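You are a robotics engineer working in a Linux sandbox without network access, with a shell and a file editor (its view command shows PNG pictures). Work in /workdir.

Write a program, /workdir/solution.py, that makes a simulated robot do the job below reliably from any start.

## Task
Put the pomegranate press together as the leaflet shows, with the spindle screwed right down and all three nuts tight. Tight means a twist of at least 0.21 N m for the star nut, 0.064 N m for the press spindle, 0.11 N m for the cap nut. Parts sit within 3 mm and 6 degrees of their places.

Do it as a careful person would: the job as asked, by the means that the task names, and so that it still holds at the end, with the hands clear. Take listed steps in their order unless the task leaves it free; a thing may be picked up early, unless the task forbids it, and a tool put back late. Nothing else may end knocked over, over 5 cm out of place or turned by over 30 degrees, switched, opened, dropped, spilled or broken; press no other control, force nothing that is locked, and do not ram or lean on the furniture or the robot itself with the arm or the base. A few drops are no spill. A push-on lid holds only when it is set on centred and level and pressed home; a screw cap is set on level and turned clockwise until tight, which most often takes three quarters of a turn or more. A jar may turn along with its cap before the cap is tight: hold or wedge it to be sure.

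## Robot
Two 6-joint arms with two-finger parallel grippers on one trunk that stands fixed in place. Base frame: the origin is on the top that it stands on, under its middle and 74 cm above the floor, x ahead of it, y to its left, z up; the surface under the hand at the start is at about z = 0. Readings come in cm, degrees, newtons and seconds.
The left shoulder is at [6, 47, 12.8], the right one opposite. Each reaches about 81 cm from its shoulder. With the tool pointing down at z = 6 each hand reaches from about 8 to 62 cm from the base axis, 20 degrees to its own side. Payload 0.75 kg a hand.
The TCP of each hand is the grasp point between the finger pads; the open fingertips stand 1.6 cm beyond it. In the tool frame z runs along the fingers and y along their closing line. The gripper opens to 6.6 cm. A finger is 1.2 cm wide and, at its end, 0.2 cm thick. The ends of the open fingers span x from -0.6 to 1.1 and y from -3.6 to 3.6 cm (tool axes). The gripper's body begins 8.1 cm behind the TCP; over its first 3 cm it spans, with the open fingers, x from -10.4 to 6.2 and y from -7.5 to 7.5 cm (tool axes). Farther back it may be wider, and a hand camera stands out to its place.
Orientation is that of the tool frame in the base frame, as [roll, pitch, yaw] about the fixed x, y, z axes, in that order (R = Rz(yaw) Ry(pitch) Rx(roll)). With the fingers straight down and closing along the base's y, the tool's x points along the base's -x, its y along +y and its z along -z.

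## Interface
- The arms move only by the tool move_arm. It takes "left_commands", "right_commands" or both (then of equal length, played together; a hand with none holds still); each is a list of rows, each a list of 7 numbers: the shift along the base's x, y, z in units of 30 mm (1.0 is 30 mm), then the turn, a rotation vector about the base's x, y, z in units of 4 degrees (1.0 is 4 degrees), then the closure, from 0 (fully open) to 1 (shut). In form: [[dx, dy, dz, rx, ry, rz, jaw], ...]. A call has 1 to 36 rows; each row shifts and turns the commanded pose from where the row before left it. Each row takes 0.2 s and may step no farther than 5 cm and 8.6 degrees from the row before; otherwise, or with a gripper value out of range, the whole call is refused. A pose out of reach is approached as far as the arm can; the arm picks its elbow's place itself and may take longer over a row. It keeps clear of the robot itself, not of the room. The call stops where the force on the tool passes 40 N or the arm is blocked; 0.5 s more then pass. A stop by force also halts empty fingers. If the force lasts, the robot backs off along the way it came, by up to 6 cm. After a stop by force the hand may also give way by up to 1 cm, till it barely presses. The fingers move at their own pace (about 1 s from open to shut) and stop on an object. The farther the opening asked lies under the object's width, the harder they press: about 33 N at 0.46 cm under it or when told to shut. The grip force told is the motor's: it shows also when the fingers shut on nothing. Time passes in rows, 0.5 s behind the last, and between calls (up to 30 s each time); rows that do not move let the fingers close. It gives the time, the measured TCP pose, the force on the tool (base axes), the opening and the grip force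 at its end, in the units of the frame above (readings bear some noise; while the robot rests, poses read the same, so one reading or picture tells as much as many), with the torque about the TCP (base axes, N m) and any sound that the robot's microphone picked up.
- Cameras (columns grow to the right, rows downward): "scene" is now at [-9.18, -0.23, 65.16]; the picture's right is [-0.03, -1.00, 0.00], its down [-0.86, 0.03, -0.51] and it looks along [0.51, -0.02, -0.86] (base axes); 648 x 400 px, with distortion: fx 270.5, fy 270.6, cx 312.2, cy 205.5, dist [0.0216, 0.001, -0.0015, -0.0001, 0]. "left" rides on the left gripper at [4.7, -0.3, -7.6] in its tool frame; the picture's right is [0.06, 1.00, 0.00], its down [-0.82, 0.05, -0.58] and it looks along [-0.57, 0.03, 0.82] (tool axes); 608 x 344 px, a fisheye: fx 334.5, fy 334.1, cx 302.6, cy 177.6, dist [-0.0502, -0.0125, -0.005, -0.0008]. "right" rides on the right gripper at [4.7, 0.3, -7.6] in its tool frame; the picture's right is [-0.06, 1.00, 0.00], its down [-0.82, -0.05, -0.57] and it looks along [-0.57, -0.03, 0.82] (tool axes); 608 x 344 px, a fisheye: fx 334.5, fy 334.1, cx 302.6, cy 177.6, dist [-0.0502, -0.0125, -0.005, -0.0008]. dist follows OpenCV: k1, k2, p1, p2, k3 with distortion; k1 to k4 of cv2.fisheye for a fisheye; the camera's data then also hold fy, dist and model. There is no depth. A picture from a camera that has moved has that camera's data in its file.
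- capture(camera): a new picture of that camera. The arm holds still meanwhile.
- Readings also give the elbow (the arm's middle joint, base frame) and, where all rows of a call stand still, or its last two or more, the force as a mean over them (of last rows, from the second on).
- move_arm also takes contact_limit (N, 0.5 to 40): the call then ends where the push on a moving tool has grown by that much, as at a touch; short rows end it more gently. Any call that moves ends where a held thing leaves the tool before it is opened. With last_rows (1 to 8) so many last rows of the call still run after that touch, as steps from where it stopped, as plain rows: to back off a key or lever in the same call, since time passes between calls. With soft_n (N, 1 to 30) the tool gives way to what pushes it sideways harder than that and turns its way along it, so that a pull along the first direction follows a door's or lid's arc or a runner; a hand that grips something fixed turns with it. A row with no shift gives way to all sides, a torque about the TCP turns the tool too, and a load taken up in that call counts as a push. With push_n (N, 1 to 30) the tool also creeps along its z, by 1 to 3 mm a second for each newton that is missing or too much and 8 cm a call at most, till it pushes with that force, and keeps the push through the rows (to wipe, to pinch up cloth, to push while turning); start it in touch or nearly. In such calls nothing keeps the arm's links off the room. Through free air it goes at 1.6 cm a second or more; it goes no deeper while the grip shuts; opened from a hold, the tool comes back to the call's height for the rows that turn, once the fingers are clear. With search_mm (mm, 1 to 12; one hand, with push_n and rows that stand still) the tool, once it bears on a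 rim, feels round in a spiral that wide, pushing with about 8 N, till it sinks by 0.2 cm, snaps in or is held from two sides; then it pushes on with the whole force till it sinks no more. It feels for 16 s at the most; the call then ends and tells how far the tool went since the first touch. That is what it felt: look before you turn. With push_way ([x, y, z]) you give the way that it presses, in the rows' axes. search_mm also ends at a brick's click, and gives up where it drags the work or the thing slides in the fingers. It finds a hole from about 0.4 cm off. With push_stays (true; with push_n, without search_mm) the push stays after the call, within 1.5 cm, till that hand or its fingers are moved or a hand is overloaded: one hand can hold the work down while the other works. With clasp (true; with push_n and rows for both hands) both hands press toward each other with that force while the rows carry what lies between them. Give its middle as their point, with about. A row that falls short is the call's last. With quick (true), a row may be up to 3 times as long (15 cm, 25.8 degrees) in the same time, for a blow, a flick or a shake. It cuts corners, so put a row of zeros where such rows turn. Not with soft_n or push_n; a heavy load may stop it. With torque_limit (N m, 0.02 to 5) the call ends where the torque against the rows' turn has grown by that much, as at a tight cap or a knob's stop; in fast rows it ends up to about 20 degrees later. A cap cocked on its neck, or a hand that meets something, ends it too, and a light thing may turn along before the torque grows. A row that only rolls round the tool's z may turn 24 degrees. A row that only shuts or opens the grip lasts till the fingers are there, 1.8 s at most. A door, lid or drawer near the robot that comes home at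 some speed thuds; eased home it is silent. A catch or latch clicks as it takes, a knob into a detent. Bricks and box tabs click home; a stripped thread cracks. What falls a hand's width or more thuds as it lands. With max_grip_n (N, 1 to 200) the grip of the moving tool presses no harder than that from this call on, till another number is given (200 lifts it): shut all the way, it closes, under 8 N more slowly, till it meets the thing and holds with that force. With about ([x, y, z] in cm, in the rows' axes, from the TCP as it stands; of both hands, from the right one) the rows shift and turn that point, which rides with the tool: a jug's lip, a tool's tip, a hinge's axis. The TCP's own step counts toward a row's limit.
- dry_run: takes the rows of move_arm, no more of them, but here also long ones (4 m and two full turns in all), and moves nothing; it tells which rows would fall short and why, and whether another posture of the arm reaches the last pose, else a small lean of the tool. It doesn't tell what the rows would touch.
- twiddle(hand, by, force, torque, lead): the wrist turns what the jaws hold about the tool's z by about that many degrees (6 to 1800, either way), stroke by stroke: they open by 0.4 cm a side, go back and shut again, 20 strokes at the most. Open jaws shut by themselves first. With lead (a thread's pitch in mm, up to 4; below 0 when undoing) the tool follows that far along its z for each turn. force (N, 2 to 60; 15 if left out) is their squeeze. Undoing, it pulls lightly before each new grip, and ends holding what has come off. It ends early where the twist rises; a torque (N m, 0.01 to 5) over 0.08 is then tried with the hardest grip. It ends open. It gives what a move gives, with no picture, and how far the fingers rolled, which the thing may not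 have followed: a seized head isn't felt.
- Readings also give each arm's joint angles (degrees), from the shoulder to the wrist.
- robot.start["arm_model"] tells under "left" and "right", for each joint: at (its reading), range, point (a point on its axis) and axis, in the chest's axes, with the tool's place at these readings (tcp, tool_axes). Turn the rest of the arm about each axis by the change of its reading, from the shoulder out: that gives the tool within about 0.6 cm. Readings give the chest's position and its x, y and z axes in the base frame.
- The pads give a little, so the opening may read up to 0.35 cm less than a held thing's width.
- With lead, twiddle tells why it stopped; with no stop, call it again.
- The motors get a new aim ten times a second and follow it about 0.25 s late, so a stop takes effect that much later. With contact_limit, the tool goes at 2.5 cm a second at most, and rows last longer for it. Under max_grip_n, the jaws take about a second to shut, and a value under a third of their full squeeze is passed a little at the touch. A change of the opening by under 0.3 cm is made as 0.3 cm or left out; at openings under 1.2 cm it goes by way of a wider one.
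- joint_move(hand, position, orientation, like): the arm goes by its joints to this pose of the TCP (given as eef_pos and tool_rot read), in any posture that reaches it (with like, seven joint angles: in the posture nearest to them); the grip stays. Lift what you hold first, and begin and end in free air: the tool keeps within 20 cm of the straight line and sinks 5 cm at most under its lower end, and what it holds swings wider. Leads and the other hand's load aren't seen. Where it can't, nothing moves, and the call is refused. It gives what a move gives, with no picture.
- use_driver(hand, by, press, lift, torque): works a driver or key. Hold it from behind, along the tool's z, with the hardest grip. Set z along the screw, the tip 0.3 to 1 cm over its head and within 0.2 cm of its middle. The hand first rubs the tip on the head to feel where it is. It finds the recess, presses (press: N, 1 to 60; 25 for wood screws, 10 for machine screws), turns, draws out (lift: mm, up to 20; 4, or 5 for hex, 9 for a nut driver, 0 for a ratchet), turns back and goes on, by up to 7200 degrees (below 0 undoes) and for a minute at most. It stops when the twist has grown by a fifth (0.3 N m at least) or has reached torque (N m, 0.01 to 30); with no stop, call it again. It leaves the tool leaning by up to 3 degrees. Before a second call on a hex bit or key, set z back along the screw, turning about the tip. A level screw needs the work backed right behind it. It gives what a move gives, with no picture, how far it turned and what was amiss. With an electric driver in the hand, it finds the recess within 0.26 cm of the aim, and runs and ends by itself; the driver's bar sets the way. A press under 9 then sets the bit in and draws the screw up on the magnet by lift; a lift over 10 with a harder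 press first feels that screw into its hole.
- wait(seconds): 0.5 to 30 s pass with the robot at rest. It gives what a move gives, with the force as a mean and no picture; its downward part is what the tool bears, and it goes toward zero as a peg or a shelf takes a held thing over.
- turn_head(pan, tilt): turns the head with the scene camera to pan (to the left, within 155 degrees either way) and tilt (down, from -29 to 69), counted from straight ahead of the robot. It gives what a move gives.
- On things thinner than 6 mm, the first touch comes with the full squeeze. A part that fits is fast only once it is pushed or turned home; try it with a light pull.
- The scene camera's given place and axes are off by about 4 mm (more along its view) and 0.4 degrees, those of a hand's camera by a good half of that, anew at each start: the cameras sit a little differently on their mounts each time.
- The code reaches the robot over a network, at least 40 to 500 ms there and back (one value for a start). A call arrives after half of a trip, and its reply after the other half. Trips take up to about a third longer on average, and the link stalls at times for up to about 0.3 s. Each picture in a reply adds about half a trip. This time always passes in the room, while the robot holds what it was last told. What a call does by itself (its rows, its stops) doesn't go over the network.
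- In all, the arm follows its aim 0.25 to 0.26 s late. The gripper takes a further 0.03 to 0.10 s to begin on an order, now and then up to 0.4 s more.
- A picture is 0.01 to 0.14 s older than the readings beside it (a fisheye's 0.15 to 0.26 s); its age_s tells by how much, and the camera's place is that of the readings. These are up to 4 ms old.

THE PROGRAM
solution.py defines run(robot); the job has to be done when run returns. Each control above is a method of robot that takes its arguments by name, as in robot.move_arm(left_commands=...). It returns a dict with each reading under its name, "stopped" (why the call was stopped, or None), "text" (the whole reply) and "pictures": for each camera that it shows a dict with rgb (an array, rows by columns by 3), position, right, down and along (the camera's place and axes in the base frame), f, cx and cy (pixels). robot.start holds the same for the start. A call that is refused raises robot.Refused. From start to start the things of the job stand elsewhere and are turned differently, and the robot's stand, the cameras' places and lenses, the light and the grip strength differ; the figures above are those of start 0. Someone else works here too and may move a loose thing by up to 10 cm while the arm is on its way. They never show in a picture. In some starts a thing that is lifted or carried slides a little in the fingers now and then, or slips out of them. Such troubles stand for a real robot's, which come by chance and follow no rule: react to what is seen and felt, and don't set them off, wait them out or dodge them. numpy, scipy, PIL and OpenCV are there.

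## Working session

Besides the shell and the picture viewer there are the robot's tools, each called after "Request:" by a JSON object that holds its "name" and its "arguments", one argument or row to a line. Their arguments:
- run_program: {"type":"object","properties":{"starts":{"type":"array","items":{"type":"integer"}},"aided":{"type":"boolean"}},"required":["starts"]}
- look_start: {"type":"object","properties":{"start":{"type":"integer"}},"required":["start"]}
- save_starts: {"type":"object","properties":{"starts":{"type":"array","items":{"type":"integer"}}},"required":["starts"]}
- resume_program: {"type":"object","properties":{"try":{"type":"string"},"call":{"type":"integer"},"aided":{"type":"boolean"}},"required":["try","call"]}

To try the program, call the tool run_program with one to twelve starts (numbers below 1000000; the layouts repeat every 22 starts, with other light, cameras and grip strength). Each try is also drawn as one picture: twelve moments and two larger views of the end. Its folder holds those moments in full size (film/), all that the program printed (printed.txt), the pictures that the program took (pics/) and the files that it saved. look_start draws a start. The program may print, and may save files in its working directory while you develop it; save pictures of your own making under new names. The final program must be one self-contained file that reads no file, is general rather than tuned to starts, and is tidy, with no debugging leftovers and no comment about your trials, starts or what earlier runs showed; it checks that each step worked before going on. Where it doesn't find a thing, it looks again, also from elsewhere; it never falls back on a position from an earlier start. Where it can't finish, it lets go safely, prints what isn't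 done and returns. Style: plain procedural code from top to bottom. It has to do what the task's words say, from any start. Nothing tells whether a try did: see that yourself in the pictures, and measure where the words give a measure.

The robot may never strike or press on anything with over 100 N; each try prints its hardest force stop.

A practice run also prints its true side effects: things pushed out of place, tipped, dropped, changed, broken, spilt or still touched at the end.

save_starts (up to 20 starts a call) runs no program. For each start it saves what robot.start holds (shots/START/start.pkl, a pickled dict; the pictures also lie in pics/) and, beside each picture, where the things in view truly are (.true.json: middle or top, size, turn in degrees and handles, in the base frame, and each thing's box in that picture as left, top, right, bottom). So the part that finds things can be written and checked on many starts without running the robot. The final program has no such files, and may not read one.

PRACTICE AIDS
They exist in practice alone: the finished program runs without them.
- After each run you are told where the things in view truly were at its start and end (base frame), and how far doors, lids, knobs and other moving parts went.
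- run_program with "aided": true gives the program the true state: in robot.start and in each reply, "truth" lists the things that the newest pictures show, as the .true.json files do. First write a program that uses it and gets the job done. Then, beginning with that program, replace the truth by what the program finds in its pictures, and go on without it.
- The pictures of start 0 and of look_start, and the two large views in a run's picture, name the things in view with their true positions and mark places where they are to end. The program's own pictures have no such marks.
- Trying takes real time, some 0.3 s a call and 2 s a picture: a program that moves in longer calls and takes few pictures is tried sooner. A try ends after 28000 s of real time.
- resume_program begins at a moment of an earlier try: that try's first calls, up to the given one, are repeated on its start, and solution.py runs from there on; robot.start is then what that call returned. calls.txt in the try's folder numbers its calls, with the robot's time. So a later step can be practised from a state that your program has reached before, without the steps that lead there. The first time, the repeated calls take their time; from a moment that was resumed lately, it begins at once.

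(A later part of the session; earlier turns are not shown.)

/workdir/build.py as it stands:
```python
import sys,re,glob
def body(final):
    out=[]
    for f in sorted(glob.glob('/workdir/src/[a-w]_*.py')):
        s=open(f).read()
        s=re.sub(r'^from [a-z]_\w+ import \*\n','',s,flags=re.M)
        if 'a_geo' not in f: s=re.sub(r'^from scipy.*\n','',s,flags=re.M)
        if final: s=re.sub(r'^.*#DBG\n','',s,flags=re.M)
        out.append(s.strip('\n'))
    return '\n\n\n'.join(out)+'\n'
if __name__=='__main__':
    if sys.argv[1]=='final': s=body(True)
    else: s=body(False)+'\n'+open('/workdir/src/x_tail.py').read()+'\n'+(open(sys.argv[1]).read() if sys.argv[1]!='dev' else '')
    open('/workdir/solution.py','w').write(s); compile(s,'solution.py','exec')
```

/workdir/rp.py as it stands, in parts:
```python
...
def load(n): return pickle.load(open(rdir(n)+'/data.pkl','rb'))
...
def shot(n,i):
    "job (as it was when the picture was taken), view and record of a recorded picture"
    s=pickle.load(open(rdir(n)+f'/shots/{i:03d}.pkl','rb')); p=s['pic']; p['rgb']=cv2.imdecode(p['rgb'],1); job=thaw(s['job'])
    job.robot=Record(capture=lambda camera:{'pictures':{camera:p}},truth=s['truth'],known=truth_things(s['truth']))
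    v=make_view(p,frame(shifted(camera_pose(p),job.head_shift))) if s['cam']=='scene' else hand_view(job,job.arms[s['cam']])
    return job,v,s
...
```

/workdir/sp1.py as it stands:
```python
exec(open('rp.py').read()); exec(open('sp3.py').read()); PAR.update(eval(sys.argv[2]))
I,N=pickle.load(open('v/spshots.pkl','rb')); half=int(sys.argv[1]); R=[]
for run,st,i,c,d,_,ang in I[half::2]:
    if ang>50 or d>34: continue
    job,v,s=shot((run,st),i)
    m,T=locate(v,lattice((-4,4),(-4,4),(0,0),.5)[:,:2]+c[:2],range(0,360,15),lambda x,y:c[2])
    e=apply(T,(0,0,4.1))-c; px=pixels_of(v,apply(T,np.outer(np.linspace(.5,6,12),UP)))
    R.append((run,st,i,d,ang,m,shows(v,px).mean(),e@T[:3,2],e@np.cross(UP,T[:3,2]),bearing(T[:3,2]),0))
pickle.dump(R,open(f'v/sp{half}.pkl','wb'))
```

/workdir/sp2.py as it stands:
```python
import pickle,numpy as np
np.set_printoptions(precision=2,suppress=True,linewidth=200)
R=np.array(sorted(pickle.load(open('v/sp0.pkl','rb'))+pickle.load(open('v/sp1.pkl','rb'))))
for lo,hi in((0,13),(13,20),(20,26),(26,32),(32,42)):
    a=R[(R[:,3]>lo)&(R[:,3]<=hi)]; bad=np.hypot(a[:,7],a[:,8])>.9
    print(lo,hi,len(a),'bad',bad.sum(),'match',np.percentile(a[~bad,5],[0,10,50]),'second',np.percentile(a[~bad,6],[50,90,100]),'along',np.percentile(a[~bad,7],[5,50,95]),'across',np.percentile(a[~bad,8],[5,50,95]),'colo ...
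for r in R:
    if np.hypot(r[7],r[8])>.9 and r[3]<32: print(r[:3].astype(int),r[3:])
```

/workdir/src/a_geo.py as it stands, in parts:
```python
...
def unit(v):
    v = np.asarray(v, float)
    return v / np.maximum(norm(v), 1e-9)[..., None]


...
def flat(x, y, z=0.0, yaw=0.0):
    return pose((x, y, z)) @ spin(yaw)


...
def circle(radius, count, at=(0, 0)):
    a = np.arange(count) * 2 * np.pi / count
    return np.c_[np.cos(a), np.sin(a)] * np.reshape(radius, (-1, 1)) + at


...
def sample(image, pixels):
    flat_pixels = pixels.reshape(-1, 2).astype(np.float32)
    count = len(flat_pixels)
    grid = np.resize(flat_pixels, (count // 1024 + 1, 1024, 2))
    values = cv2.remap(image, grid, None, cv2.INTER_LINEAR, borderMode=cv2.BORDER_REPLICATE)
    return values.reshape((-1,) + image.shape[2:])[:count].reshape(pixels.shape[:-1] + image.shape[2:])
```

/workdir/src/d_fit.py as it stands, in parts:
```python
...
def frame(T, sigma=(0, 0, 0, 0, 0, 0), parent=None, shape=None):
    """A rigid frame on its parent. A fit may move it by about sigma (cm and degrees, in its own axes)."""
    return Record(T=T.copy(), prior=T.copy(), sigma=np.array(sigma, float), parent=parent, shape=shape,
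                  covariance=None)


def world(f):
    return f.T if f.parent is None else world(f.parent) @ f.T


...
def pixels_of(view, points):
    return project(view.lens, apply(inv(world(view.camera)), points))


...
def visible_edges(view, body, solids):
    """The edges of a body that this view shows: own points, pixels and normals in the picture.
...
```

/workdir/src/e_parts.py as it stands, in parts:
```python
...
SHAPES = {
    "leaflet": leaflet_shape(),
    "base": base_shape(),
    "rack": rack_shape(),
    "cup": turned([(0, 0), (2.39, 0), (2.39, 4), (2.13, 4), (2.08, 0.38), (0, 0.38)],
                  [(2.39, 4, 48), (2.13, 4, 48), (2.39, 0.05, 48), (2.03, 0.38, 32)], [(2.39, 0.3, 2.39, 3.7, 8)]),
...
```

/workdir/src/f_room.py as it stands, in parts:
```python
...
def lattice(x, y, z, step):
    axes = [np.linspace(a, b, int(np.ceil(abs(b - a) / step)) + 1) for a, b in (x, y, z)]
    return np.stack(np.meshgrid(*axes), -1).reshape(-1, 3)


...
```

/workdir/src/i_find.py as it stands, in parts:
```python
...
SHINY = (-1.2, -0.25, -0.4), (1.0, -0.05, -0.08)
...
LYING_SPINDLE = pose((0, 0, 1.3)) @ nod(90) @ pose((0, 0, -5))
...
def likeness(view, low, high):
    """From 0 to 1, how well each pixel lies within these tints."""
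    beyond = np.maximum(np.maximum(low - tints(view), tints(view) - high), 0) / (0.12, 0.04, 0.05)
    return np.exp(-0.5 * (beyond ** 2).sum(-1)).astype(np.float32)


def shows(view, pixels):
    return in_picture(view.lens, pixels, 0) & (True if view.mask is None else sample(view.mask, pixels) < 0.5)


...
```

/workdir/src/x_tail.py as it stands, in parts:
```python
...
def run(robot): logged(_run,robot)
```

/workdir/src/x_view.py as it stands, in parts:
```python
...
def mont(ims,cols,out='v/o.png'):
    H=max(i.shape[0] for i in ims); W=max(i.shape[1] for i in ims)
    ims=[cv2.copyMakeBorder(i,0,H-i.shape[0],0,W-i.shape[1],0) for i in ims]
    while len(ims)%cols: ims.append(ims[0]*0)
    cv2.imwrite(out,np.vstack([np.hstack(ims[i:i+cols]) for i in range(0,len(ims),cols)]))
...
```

```bash
cd /workdir && cat q4.py sp0.py; cat mt.py; python - <<'E'
import pickle,numpy as np
I,N=pickle.load(open('v/spshots.pkl','rb'))
print(len(I),len(N)); print(I[0],N[0])
import collections
for k,v in collections.Counter((r[0],r[1]) for r in I).items(): print(k,v,end='; ')
E
```

```text
exec(open('rp.py').read())
I,N=pickle.load(open('v/spshots.pkl','rb')); C={i[:3]:i for i in I}; ims=[]
for key in eval(sys.argv[1]):
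    job,v,s=shot(key[:2],key[2]); c=C[key][3]; d=C[key][4]; sc=d/6.5
    im=cv2.resize((255*(v.rgb[:,:,::-1]/255.)**.75).astype(np.uint8),None,fx=sc,fy=sc,interpolation=cv2.INTER_CUBIC)
    x,y=np.clip(pixels_of(v,c)*sc,(220,220),v.lens.size*sc-(221,221)).astype(int)
    im=im[y-220:y+220,x-220:x+220][::-1,::-1].copy(); cv2.putText(im,f'{key} {d:.0f}',(4,16),0,.6,(0,0,255),2); ims.append(im)
mont(ims,4,'v/o.png')
exec(open('rp.py').read())
I=[];N=[]
for d in sorted(glob.glob('runs/02[0-9]_start*')):
    run,st=int(d[5:8]),int(d.split('start')[1]); known={}
    for f in sorted(glob.glob(d+'/shots/*.pkl')):
        s=pickle.load(open(f,'rb')); i=int(f[-7:-4])
        if s['job'] is None or not s['truth']: continue
        known.update({o['name']:o for o in s['truth']})
        if s['cam']=='scene': continue
        job=thaw(s['job']); arm=job.arms[s['cam']]; B=job.things['base']
        if not arm.calibrated or arm.load is not None: continue
        o=known.get('press spindle')
        if o is None: 
            continue
        sh=(apply(B.T,(0,-3.4,9.5))-known['press base']['centre'])*(1,1,0)
        c=np.array(o['centre'])+sh; p=s['pic']; cam=hand_pose(arm)@arm.mount; l=apply(inv(cam),c)
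        p['rgb']=np.zeros((344,608,3),np.uint8); px=project(lens_of(p),l)
        vis=l[2]>0 and in_picture(lens_of(p),px,25) and finger_mask(lens_of(p),arm.mount,arm.gap)[int(px[1]),int(px[0])]==0
        if vis and 60<o['tilt']<120 and norm(l)<42 and any(x['name']=='press spindle' for x in s['truth']): I.append((run,st,i,c,norm(l),180-tilt_of(pose(R=np.array([[1,0,0],[0,1,0],[0,0,1.]])) ),np.degrees(np.arccos((cam[2,3]-c[2])/norm(l)))))
        elif not vis and cam[2,3]>22 and tilt_of(cam)>150: N.append((run,st,i))
pickle.dump((I,N),open('v/spshots.pkl','wb'))
print(len(I),len(N),np.histogram([i[4] for i in I],[0,12,16,20,25,30,35,42])[0]); import collections; print(collections.Counter((i[0],i[1]) for i in I))
import pickle,cv2,numpy as np,sys
def mont(ims,cols,out,sc=1):
    ims=[cv2.resize(i,None,fx=sc,fy=sc,interpolation=cv2.INTER_CUBIC) if sc!=1 else i for i in ims]
    H=max(i.shape[0] for i in ims); W=max(i.shape[1] for i in ims)
    ims=[cv2.copyMakeBorder(i,0,H-i.shape[0],0,W-i.shape[1],0) for i in ims]
    while len(ims)%cols: ims.append(ims[0]*0)
    cv2.imwrite(out,np.vstack([np.hstack(ims[i:i+cols]) for i in range(0,len(ims),cols)]))
def lab(im,t):
    im=np.ascontiguousarray(im); cv2.putText(im,str(t),(4,14),0,0.45,(0,255,255),1); return im
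def gam(im,g=0.7): return (255*(im/255.)**g).astype(np.uint8)
if __name__=='__main__':
    d=pickle.load(open(sys.argv[1]+'/data.pkl','rb'))['shots']
    sel=eval(sys.argv[2]); cols=int(sys.argv[3]); sc=float(sys.argv[4]); flip=len(sys.argv)>5 and 'f' in sys.argv[5]; g=0.6 if len(sys.argv)>5 and 'g' in sys.argv[5] else 1
    mont([lab(gam(d[i]['pic']['rgb'][::-1,::-1,::-1] if flip else d[i]['pic']['rgb'][:,:,::-1],g),f"{i} {d[i]['tag']}") for i in sel if i<len(d)],cols,'v/o.png',sc)
    print(len(d))
223 232
(20, 2, 11, array([ 48.82242497, -46.6648444 ,   1.3       ]), np.float64(27.366796166208317), 180.0, np.float64(26.3168069913022)) (20, 10, 89)
(20, 2) 1; (20, 4) 1; (21, 66) 13; (21, 68) 22; (21, 70) 8; (21, 73) 12; (21, 75) 8; (21, 81) 6; (23, 100) 11; (23, 101) 21; (23, 104) 5; (23, 106) 12; (23, 109) 20; (23, 88) 11; (23, 89) 34; (23, 93) 26; (23, 95) 8; (23, 97) 4; 
```

```bash
cd /workdir && python - <<'E'
import pickle,numpy as np,subprocess
I,N=pickle.load(open('v/spshots.pkl','rb'))
keys=[]
import collections
by=collections.defaultdict(list)
for r in I:
    if r[6]<50: by[r[:2]].append(r)
for k,v in by.items():
    c=[r for r in v if 20<r[4]<32]
    if c: keys.append(c[0][:3])
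print(keys)
subprocess.run(['python','q4.py',str(keys[:12])])
E
```

```text
[(20, 2, 11), (20, 4, 11), (21, 66, 11), (21, 68, 11), (21, 70, 11), (21, 73, 11), (21, 75, 13), (21, 81, 136), (23, 100, 11), (23, 101, 75), (23, 104, 11), (23, 106, 74), (23, 88, 11), (23, 89, 12), (23, 93, 11), (23, 95, 72), (23, 97, 12)]
```

View /workdir/v/o.png

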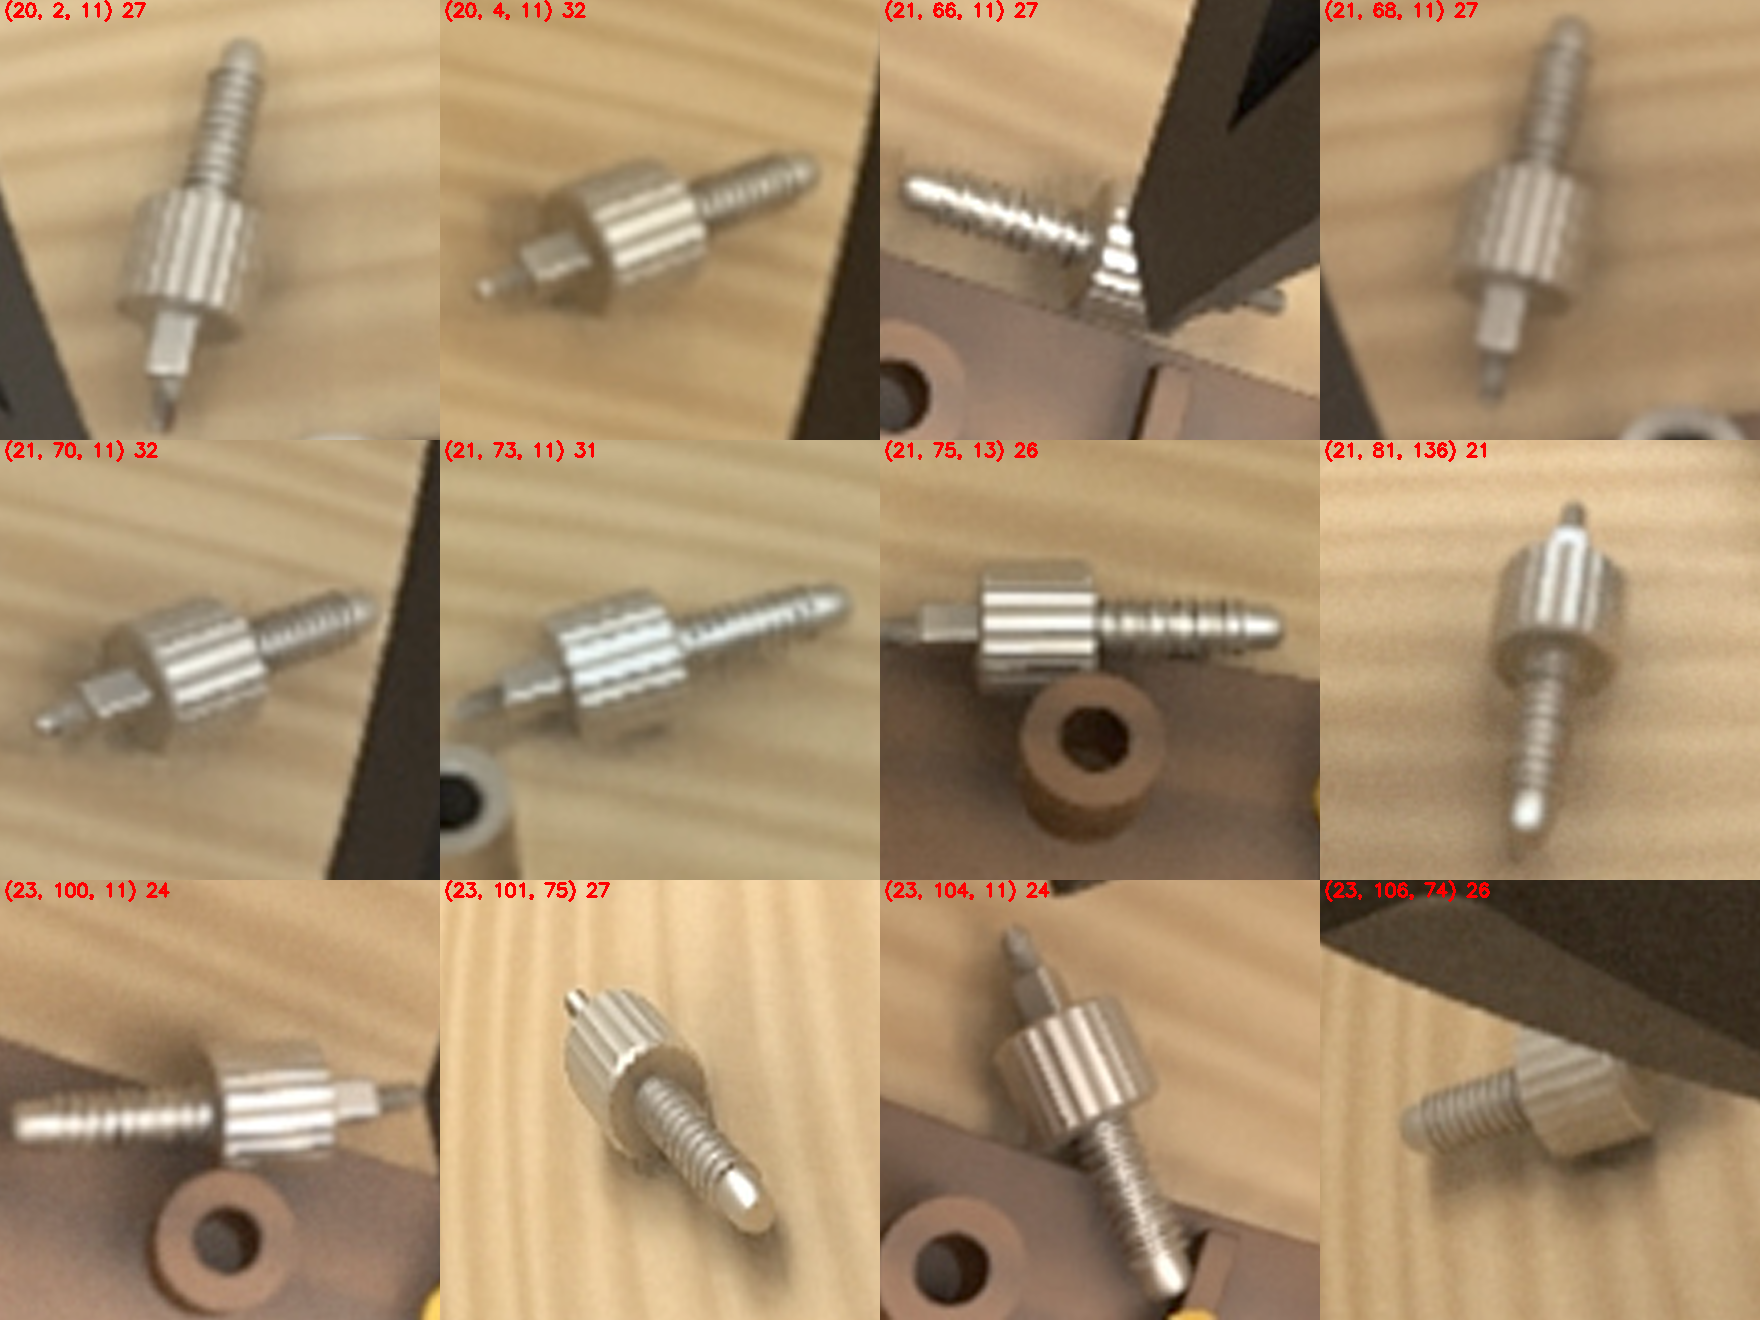

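```bash
cd /workdir && cat > sp3.py <<'E'
PAR=dict(blur=1.3,k=.03,out=.8,th=.5,head=.4,tw=1.)
def grain(view):
    if not hasattr(view,'grain'):
        soft=np.log(view.rgb.mean(-1)+20)
        gx,gy=(cv2.Sobel(soft,-1,dx,1-dx)/8 for dx in (1,0))
        view.grain=np.dstack([cv2.GaussianBlur(np.stack([gx*gx,gx*gy,gy*gy],-1),(0,0),PAR['blur']),likeness(view,*SHINY)])
    return view.grain
def probes():
    # z, across, toward the eye, lengthwise, group
    P=[(z,.5*np.sin(a),.5*np.cos(a),0,0) for z in np.linspace(.35,3.75,9) for a in (-.4,.4)]
    P+=[(z,1.3*np.sin(a),1.3*np.cos(a),1,1) for z in (4.25,4.75,5.2,5.7) for a in (-.75,-.45,-.15,.15,.45,.75)]
    P+=[(z,s*.95,0,0,2) for z in np.linspace(.5,3.3,4) for s in (-1,1)]+[(z,0,0,0,2) for z in (-.5,-.7,-.9)]
    P+=[(z,1.3*np.sin(a),1.3*np.cos(a),1,3) for z in (3.65,6.35) for a in (-.75,-.55,.55,.75)]+[(z,s*1.75,0,1,3) for z in (4.4,5.5) for s in (-1,1)]
    P+=[(z,0,.25,0,4) for z in (6.4,6.9,7.5,7.9)]+[(z,0,0.3,0,5) for z in (8.7,9.1,9.5)]
    return np.array(P)
PROBES=probes()
def stripe_scores(view,places):
    "places: rows x,y,z (collar middle),yaw"
    eye=world(view.camera)[:3,3]; a=np.radians(places[:,3]); axis=np.c_[np.cos(a),np.sin(a),0*a]
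    across=unit(np.cross(axis,eye-places[:,:3])); toward=np.cross(across,axis)
    pts=places[:,None,:3]+(PROBES[:,:3]-(5,0,0))@np.stack([axis,across,toward],1)
    px=pixels_of(view,pts); d=unit(pixels_of(view,pts+.05*axis[:,None])-px)
    J=sample(grain(view),px); along=J[...,0]*d[...,0]**2+2*J[...,1]*d[...,0]*d[...,1]+J[...,2]*d[...,1]**2
    along,athwart=np.sqrt(np.maximum(along,0)),np.sqrt(np.maximum(J[...,0]+J[...,2]-along,0))
    e=np.maximum(np.where(PROBES[:,3],athwart-along,along-PAR['th']*athwart),0); e=e*e/(e*e+PAR['k']**2)
    e=np.where(PROBES[:,3],e,(e*PAR['tw']+J[...,3])/(1+PAR['tw']))
    w=shows(view,px); m=[(e*w)[:,g].sum(1)/np.maximum(w[:,g].sum(1),.7*g.sum()) for g in (PROBES[:,4]==k for k in range(6))]
    return np.sqrt(np.maximum(m[0]-PAR['out']*m[2]+PAR['head']*(m[4]-m[5]),0)*np.maximum(m[1]-PAR['out']*m[3],0))
def locate(view,centres,yaws,height):
    places=np.array([(x,y,height(x,y),0) for x,y in centres]); places=(places[:,None]+np.outer(yaws,(0,0,0,1))).reshape(-1,4)
    for step,keep in ((.25,12),(.12,4),(.06,1)):
        s=np.concatenate([stripe_scores(view,p) for p in np.array_split(places,len(places)//4000+1)])
        near=np.array(list(itertools.product((-1,0,1),(-1,0,1),(0,),(-32,-16,0,16,32))))*step
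        places=(places[np.argsort(-s)[:keep],None]+near).reshape(-1,4)
    s=stripe_scores(view,places); x,y,z,yaw=places[s.argmax()]
    return s.max(),flat(x,y,z-1.3,yaw)@LYING_SPINDLE
E
export OMP_NUM_THREADS=1; time (python sp1.py 0 {} & python sp1.py 1 {}; wait); python sp2.py
```

```text
0 13 35 bad 1 match [0.57 0.73 0.86] second [1. 1. 1.] along [-0.39 -0.1   0.4 ] across [-0.54 -0.14  0.26] colour [0. 0. 0.]
13 20 47 bad 13 match [0.61 0.66 0.81] second [1. 1. 1.] along [-0.35  0.03  0.34] across [-0.55 -0.11  0.31] colour [0. 0. 0.]
20 26 28 bad 4 match [0.47 0.65 0.73] second [1. 1. 1.] along [-0.4   0.08  0.39] across [-0.73 -0.21  0.27] colour [0. 0. 0.]
26 32 31 bad 10 match [0.41 0.49 0.59] second [1. 1. 1.] along [-0.33  0.18  0.31] across [-0.58 -0.29  0.1 ] colour [0. 0. 0.]
32 42 15 bad 1 match [0.6  0.62 0.75] second [1. 1. 1.] along [-0.07  0.3   0.5 ] across [-0.37  0.1   0.26] colour [0. 0. 0.]
[21 66 11] [ 26.62  23.13   0.53   0.83   2.25   0.48 100.84   0.  ]
[21 66 84] [ 14.68  40.98   0.51   0.75  -1.12   1.27 103.08   0.  ]
[21 66 85] [13.26 46.07  0.48  0.75 -1.45  0.51 85.04  0.  ]
[ 21  66 124] [ 11.73  19.78   0.84   0.83  -0.25  -2.2  -89.04   0.  ]
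[ 21  66 128] [  25.9    19.09    0.7     1.      0.33   -0.89 -124.96    0.  ]
[21 68 53] [26.15 34.7   0.54  1.   -1.09  0.54 -6.08  0.  ]
[21 68 65] [ 26.08  46.79   0.56   1.     0.93   0.43 -19.     0.  ]
[21 75 57] [ 19.97  17.34   0.72   1.    -2.17   0.55 -85.04   0.  ]
[21 75 69] [ 18.92  38.97   0.53   0.92   2.3    1.32 -98.92   0.  ]
[21 75 76] [15.37 47.03  0.89  0.67  0.56 -1.   97.04  0.  ]
[21 75 94] [16.87 46.75  0.75  0.92  0.19 -1.39 97.    0.  ]
[ 21  81 138] [ 28.4   30.37   0.54   0.83   2.04   0.63 -28.88   0.  ]
[23 88 11] [ 26.92  23.95   0.45   0.75   2.07   0.55 104.04   0.  ]
[23 88 76] [ 27.23  43.79   0.75   1.    -0.44  -0.93 -91.12   0.  ]
[23 88 77] [ 23.38  38.42   0.85   1.    -0.59  -1.12 -90.     0.  ]
[23 88 78] [ 20.56  44.74   0.91   1.    -0.59  -1.06 -90.16   0.  ]
[23 88 92] [ 17.33  41.6    0.93   1.     0.27  -0.96 -89.04   0.  ]
[23 88 93] [ 14.6   42.48   0.69   0.67   0.14  -0.96 -88.88   0.  ]
[ 23  88 100] [ 18.9   47.53   0.77   0.75   0.03  -1.07 -86.     0.  ]
[23 89 69] [ 29.15  49.96   0.47   0.75   1.53   1.28 163.88   0.  ]
[23 89 80] [27.74 48.75  0.62  1.   -2.89 -0.22 -7.96  0.  ]
[23 89 93] [ 16.62  42.35   0.38   1.     3.15   0.9  149.04   0.  ]
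[23 89 94] [  14.64   41.33    0.37    1.      2.76   -0.12 -158.12    0.  ]
[23 89 95] [13.26 46.98  0.36  0.75 -2.2  -0.91 -9.24  0.  ]
[23 95 72] [ 22.59  42.9    0.5    1.     2.68   0.02 134.04   0.  ]
[23 97 12] [ 26.67  27.18   0.82   1.     0.34  -0.87 101.     0.  ]
[23 97 71] [  13.31   36.87    0.46    1.     -0.9    -0.57 -102.92    0.  ]
[ 23 106  74] [ 26.19  48.43   0.47   1.     1.03  -0.17 156.04   0.  ]
real	0m14.423s
user	0m23.138s
sys	0m4.152s
```

```bash
cd /workdir && cat > sp4.py <<'E'
exec(open('rp.py').read()); exec(open('sp3.py').read())
I,N=pickle.load(open('v/spshots.pkl','rb')); C={i[:3]:i for i in I}; ims=[]
for key in eval(sys.argv[1]):
    job,v,s=shot(key[:2],key[2]); c=C[key][3]; d=C[key][4]; sc=d/9
    m,T=locate(v,lattice((-4,4),(-4,4),(0,0),.5)[:,:2]+c[:2],range(0,360,15),lambda x,y:c[2])
    im=cv2.resize((255*(v.rgb[:,:,::-1]/255.)**.75).astype(np.uint8),None,fx=sc,fy=sc,interpolation=cv2.INTER_CUBIC)
    e=visible_edges(v,frame(T,shape=SHAPES['spindle']),[frame(T,shape=SHAPES['spindle'])])
    for p in (e.pixels+.5)*sc-.5: cv2.circle(im,tuple(np.round(p*16).astype(int)),16,(0,255,0),-1,cv2.LINE_AA,4)
    x,y=np.clip(pixels_of(v,c)*sc,(190,190),v.lens.size*sc-(191,191)).astype(int)
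    im=im[y-190:y+190,x-190:x+190][::-1,::-1].copy(); cv2.putText(im,f'{key} {d:.0f} {m:.2f}',(4,16),0,.6,(0,0,255),2); ims.append(im)
mont(ims,4,'v/o.png')
E
python sp4.py '[(21,66,84),(21,66,124),(21,68,53),(21,75,57),(21,75,69),(21,81,138),(23,88,92),(23,89,80),(23,89,93),(23,89,94),(23,95,72),(23,97,71)]'
```

```text
(no output)
```

View /workdir/v/o.png

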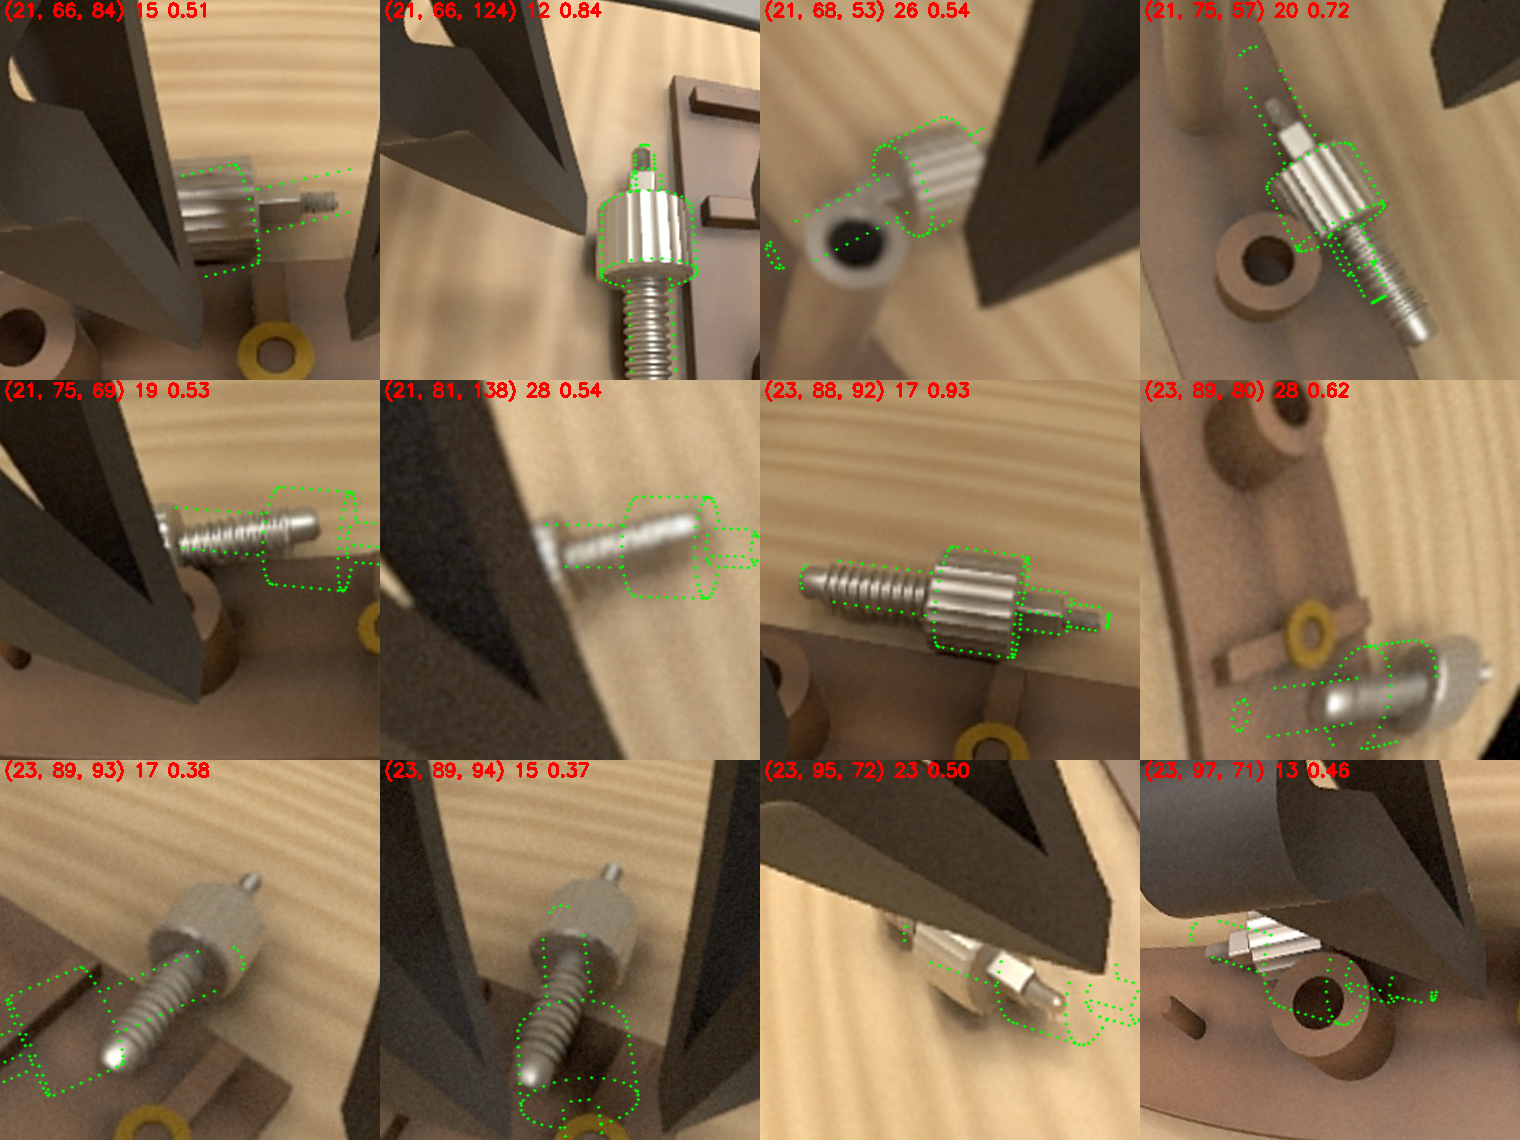

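```bash
cd /workdir && cat src/f_room.py; sed -n 1,8p src/e_parts.py; grep -n "def rack_shape" -A22 src/e_parts.py; grep -n "def tool_pose" -A8 src/*.py; grep -n "def lattice" -A5 src/*.py; cat ed.py
```

```text
from c_arm import *
from d_fit import *
from e_parts import *
# ---------------------------------------------------------------- keeping clear of things

ROBOT_POSTS = [(0, 0, 6.5, 4), (-2, 0, 5, 70), (6, 47, 11.3, 15), (6, -47, 11.3, 15), (6, 47, 8, 18), (6, -47, 8, 18),
               (-8, 47, 10, 8), (-8, -47, 10, 8)]
WALL = 74.0
CRUISE = 8.0


def lattice(x, y, z, step):
    axes = [np.linspace(a, b, int(np.ceil(abs(b - a) / step)) + 1) for a, b in (x, y, z)]
    return np.stack(np.meshgrid(*axes), -1).reshape(-1, 3)


def balls(points, radius):
    """Rows of x, y, z, the reach sideways and the reach downward."""
    return np.c_[points, np.full((len(points), 2), radius)]


HAND_BODY = np.vstack([balls(lattice((-2, 2), (-6.5, 6.5), (-10.5, -9.1), 1.7), 1.1),
                       balls(lattice((-9, -3), (-1, 1), (-14, -10.9), 2.0), 1.5),
                       balls(lattice((3.6, 5.4), (-0.5, 0.5), (-9, -7.4), 1.0), 1.1),
                       balls(lattice((0, 0), (0, 0), (-21, -13), 2.7), 4.0)])
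FINGER = balls(np.vstack([lattice((0.02 - 0.36 * back, 0.95 + 0.2 * back), (0.12, 0.12 + 0.43 * min(back, 7)),
                                  (1.55 - back, 1.55 - back), 0.5 + 0.15 * back)
                          for back in (0, 0.6, 1.3, 2.1, 3, 4, 5.2, 6.5, 8)]), 0.15)


def hand_balls(gap):
    finger = FINGER + (0, gap / 2, 0, 0, 0)
    return np.vstack([HAND_BODY, finger, finger * (1, -1, 1, 1, 1)])


def link_balls(side, q):
    upper, fore, _ = arm_links(side, q)
    return balls(np.r_[apply(upper, np.outer([12, 18, 24, 30.6], UP)), apply(fore, np.outer([6, 12, 18, 24, 30], UP))], 3.6)


def posts_of(thing):
    """Upright cylinders (x, y, radius, top) that enclose the thing."""
    T = world(thing)
    if tilt_of(T) < 20:
        return [(*apply(T, (x, y, top))[:2], radius, T[2, 3] + top) for x, y, radius, top in thing.shape.posts]
    return [(x, y, max(r0, r1), z + max(r0, r1)) for _, _, r0, z0, r1, z1 in thing.shape.skins if z1 > z0
            for x, y, z in apply(T, np.outer(np.linspace(z0 + 0.3, z1 - 0.3, int(z1 - z0) + 2), UP))]


def with_parts(job, holder):
    return [holder] + [thing for thing in job.things.values() if thing.parent is holder]


def in_hand(arm):
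    return inv(arm.hand.T) @ world(arm.load)


def load_balls(arm):
    shape, held = arm.load.shape, in_hand(arm)
    if tilt_of(world(arm.load)) > 20:
        return balls(apply(held, shape.corners), 0.3)
    return np.array([(*apply(held, (x, y, 0)), radius, 0.1) for x, y, radius, _ in shape.posts])


def surroundings(job, arm, ignore=(), gap=None, load=True):
    """What the arm has to keep clear of, and the hand with whatever it carries."""
    carried = [other.load for other in job.arms.values()]
    posts = ROBOT_POSTS + [post for thing in job.things.values() if thing.seen
                           and not any(thing is other for other in [*ignore, *carried]) for post in posts_of(thing)]
    other = job.arms["left" if arm.side == "right" else "right"]
    hand = hand_balls(arm.gap if gap is None else gap)
    if load and arm.load is not None:
        hand = np.r_[hand, load_balls(arm)]
    return Record(posts=np.array(posts + job.clutter), leaflet=job.things["leaflet"], hand=hand, side=arm.side,
                  other=np.r_[link_balls(other.side, other.q), balls(apply(hand_pose(other), np.outer([-2, -9, -16], UP)), 8)])


def clearance(room, T, floor=-9.0):
    """The least distance between the arm, with its tool at T, and its surroundings or a floor at this height."""
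    q = inverse(room.side, T)
    if q is None:
        return -9.0
    moving = np.r_[np.c_[apply(T, room.hand[:, :3]), room.hand[:, 3:]], link_balls(room.side, q)[4:]]
    x, y, z, radius, drop = moving.T
    low = z - drop
    posts = room.posts[room.posts[:, 3] > low.min() - 6]
    posts = posts[norm(posts[:, :2] - T[:2, 3]) - posts[:, 2] < norm(moving[:, :2] - T[:2, 3]).max() + 8]
    gaps = np.maximum(np.hypot(x[:, None] - posts[:, 0], y[:, None] - posts[:, 1]) - posts[:, 2] - radius[:, None],
                      low[:, None] - posts[:, 3])
    deep, aside, _ = apply(inv(room.leaflet.T), moving[:, :3]).T
    leaflet = np.max([0.5 * z - 0.866 * deep, np.abs(aside) - LEAFLET[1], z - LEAFLET[2]], axis=0) - radius
    coarse = moving[radius > 1]
    arms = norm(coarse[:, None, :3] - room.other[:, :3]) - coarse[:, 3:4] - room.other[:, 3] - 2
    return float(min(gaps.min(initial=10.0), leaflet.min(), (WALL - x - radius).min(), low.min() - floor,
                     low[drop > 1].min() - 0.5, arms.min()))


def joint_path(a, b):
    steps = max(np.abs(b - a) / (3, 3, 3, 6, 5, 6.5))
    return list(np.linspace(a, b, int(np.ceil(steps)) + 1)[1:])


def line_path(arm, start, goal, step=1.0):
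    """Motor angles along a straight line of the tool, or None where the arm can't follow it."""
    turn = rotvec(goal @ inv(start))
    count = max(1, int(np.ceil(max(norm(goal[:3, 3] - start[:3, 3]) / step, norm(turn) / 4))))
    path = [motor_angles(arm, pose(start[:3, 3] + (goal - start)[:3, 3] * t, rot(turn * t) @ start[:3, :3]))
            for t in np.arange(1, count + 1) / count]
    if any(q is None for q in path) or not within_limits(path[-1]) or np.abs(np.diff(path, axis=0)).max(initial=0) > 40:
        return None
    return path


def is_free(arm, room, path, margin):
    order = sorted(range(len(path)), key=lambda k: k % 4)
    return all(clearance(room, true_pose(arm, path[k]), CRUISE - margin) > margin for k in order)


def ways_out(arm, room, T, margin):
    """Short paths from T up into free air, each a list of motor angles that begins at T."""
    first = motor_angles(arm, T)
    inward = unit((SHOULDER[arm.side] - T[:3, 3]) * (1, 1, 0))
    ways = [[first]] if is_free(arm, room, [first], margin) else []
    usual = [(0, direction) for direction in (UP, -T[:3, 2], unit(UP + 0.5 * inward), unit(UP + 1.5 * inward))]
    for lift, direction in usual + [(lift, unit((*xy, 1.2))) for lift in (3, 9) for xy in circle(1, 6)]:
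        if lift and len(ways) > 2:
            break
        way, least, kept = [first], clearance(room, T), -6
        for distance in np.arange(1.5, 27, 1.5):
            step = shifted(T, UP * min(distance, lift) + direction * max(distance - lift, 0))
            q = motor_angles(arm, step)
            room_left = clearance(room, step) if within_limits(q, -1.5) else -9
            if room_left < min(margin, least - 0.15):
                break
            way, least = way + [q], max(least, room_left)
            if distance >= kept + 6 and is_free(arm, room, [q], margin):
                ways.append(way)
                kept = distance
    return sorted(ways, key=len)


def plan(arm, room, goal, margin=1.8):
    """Motor angles that take the tool to the goal without touching anything, or None."""
    if not within_limits(motor_angles(arm, goal)):
        return None
    outs, ins = ways_out(arm, room, hand_pose(arm), margin), ways_out(arm, room, goal, margin)
    pairs = sorted(((a, b) for a in outs for b in ins), key=lambda pair: len(pair[0]) + len(pair[1]))
    for out, back in pairs[:30] + pairs[30::3]:
        middle = joint_path(out[-1], back[-1])
        if is_free(arm, room, middle, margin):
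            return out[1:] + middle + back[-2::-1]
    for out, back in pairs[::-7][:8]:
        for shoulder, elbow, pitch in ((-15, 85, 105), (-30, 90, 100), (0, 70, 90)):
            high = [np.array([q[0], shoulder, elbow, 0, pitch, q[5]]) for q in (out[-1], back[-1])]
            middle = joint_path(out[-1], high[0]) + joint_path(*high) + joint_path(high[1], back[-1])
            if is_free(arm, room, middle, margin):
                return out[1:] + middle + back[-2::-1]
    return None
from b_solid import *
# ---------------------------------------------------------------- the parts of the press (cm, each standing on z = 0)

RODS, ROD_TOP, THREAD_END = (-6.8, 6.8), 19.0, 17.3
CUP_RING = (0.0, -8.4)
PEGS, RIDGES = (-10.5, -5.5), (5.3, 9.9)
RACK_PLACES = {"tube": [(x, 0, 0.8) for x in PEGS], "washer": [(x, 0, 1.57) for x in RIDGES], "spindle": [(0, 0, 0.8)]}
LEAFLET = np.array([15.2, 21.25, 26.3])
81:def rack_shape():
82-    shape = turned([(1.29, 0.8), (1.29, 3), (0.62, 3), (0.62, 0.8)], [(1.29, 3, 32), (0.62, 3, 20), (1.29, 0.8, 24)],
83-                   [(1.29, 0.8, 1.29, 3, 5)])
84-    add_block(shape, (-12.48, 11.48), (-2.99, 2.99), (0, 0.78), (36, 10), foot=True)
85-    for x in RIDGES:
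86-        add_block(shape, (x - 0.36, x + 0.36), (-2.48, 2.48), (0.78, 1.57), (2, 10))
87-        shape.posts += [(x, y, 0.4, 1.6) for y in np.linspace(-2.2, 2.2, 7)]
88-    shape.posts += [(x, 0, 0.5, 3.6) for x in PEGS]
89-    shape.posts += [(x, y, 1.55, 0.78) for x in np.linspace(-11, 10, 12) for y in (-1.5, 1.5)]
90-    return shape
91-
92-
93-def star_shape():
94-    shape = turned([(0.89, 0), (0.89, 0.7), (1.27, 0.7), (1.27, 1.59), (1.0, 1.72), (0, 1.8)], [(0.89, 0, 20)])
95-    for z in (0.7, 1.59):
96-        add_loop(shape, lobed(1.3, 1.6, 6, 48), z)
97-    for angle in (30, 90, 150):
98-        add_hull(shape, apply(spin(angle), box((-1.52, 1.52), (-0.2, 0.2), (0.7, 1.57))))
99-    shape.posts = [(0, 0, 1.6, 1.8)]
100-    return shape
101-
102-
103-def square_edges(shape, half, z, count):
src/c_arm.py:60:def tool_pose(point, azimuth, lean=0.0):
src/c_arm.py-61-    """Fingers down, camera facing the azimuth; a lean swings the fingertips that way."""
src/c_arm.py-62-    return flat(*point, azimuth) @ nod(180 - lean)
src/c_arm.py-63-
src/c_arm.py-64-
src/c_arm.py-65-def read_pose(reply, side):
src/c_arm.py-66-    return pose(reply[side + "_eef_pos"], Rotation.from_euler("xyz", reply[side + "_tool_rot"], degrees=True).as_matrix())
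src/f_room.py:12:def lattice(x, y, z, step):
src/f_room.py-13-    axes = [np.linspace(a, b, int(np.ceil(abs(b - a) / step)) + 1) for a, b in (x, y, z)]
src/f_room.py-14-    return np.stack(np.meshgrid(*axes), -1).reshape(-1, 3)
src/f_room.py-15-
src/f_room.py-16-
src/f_room.py-17-def balls(points, radius):
def edit(f,*pairs):
    s=open(f).read()
    for a,b in pairs:
        assert a in s,a
        s=s.replace(a,b)
    open(f,'w').write(s)
```

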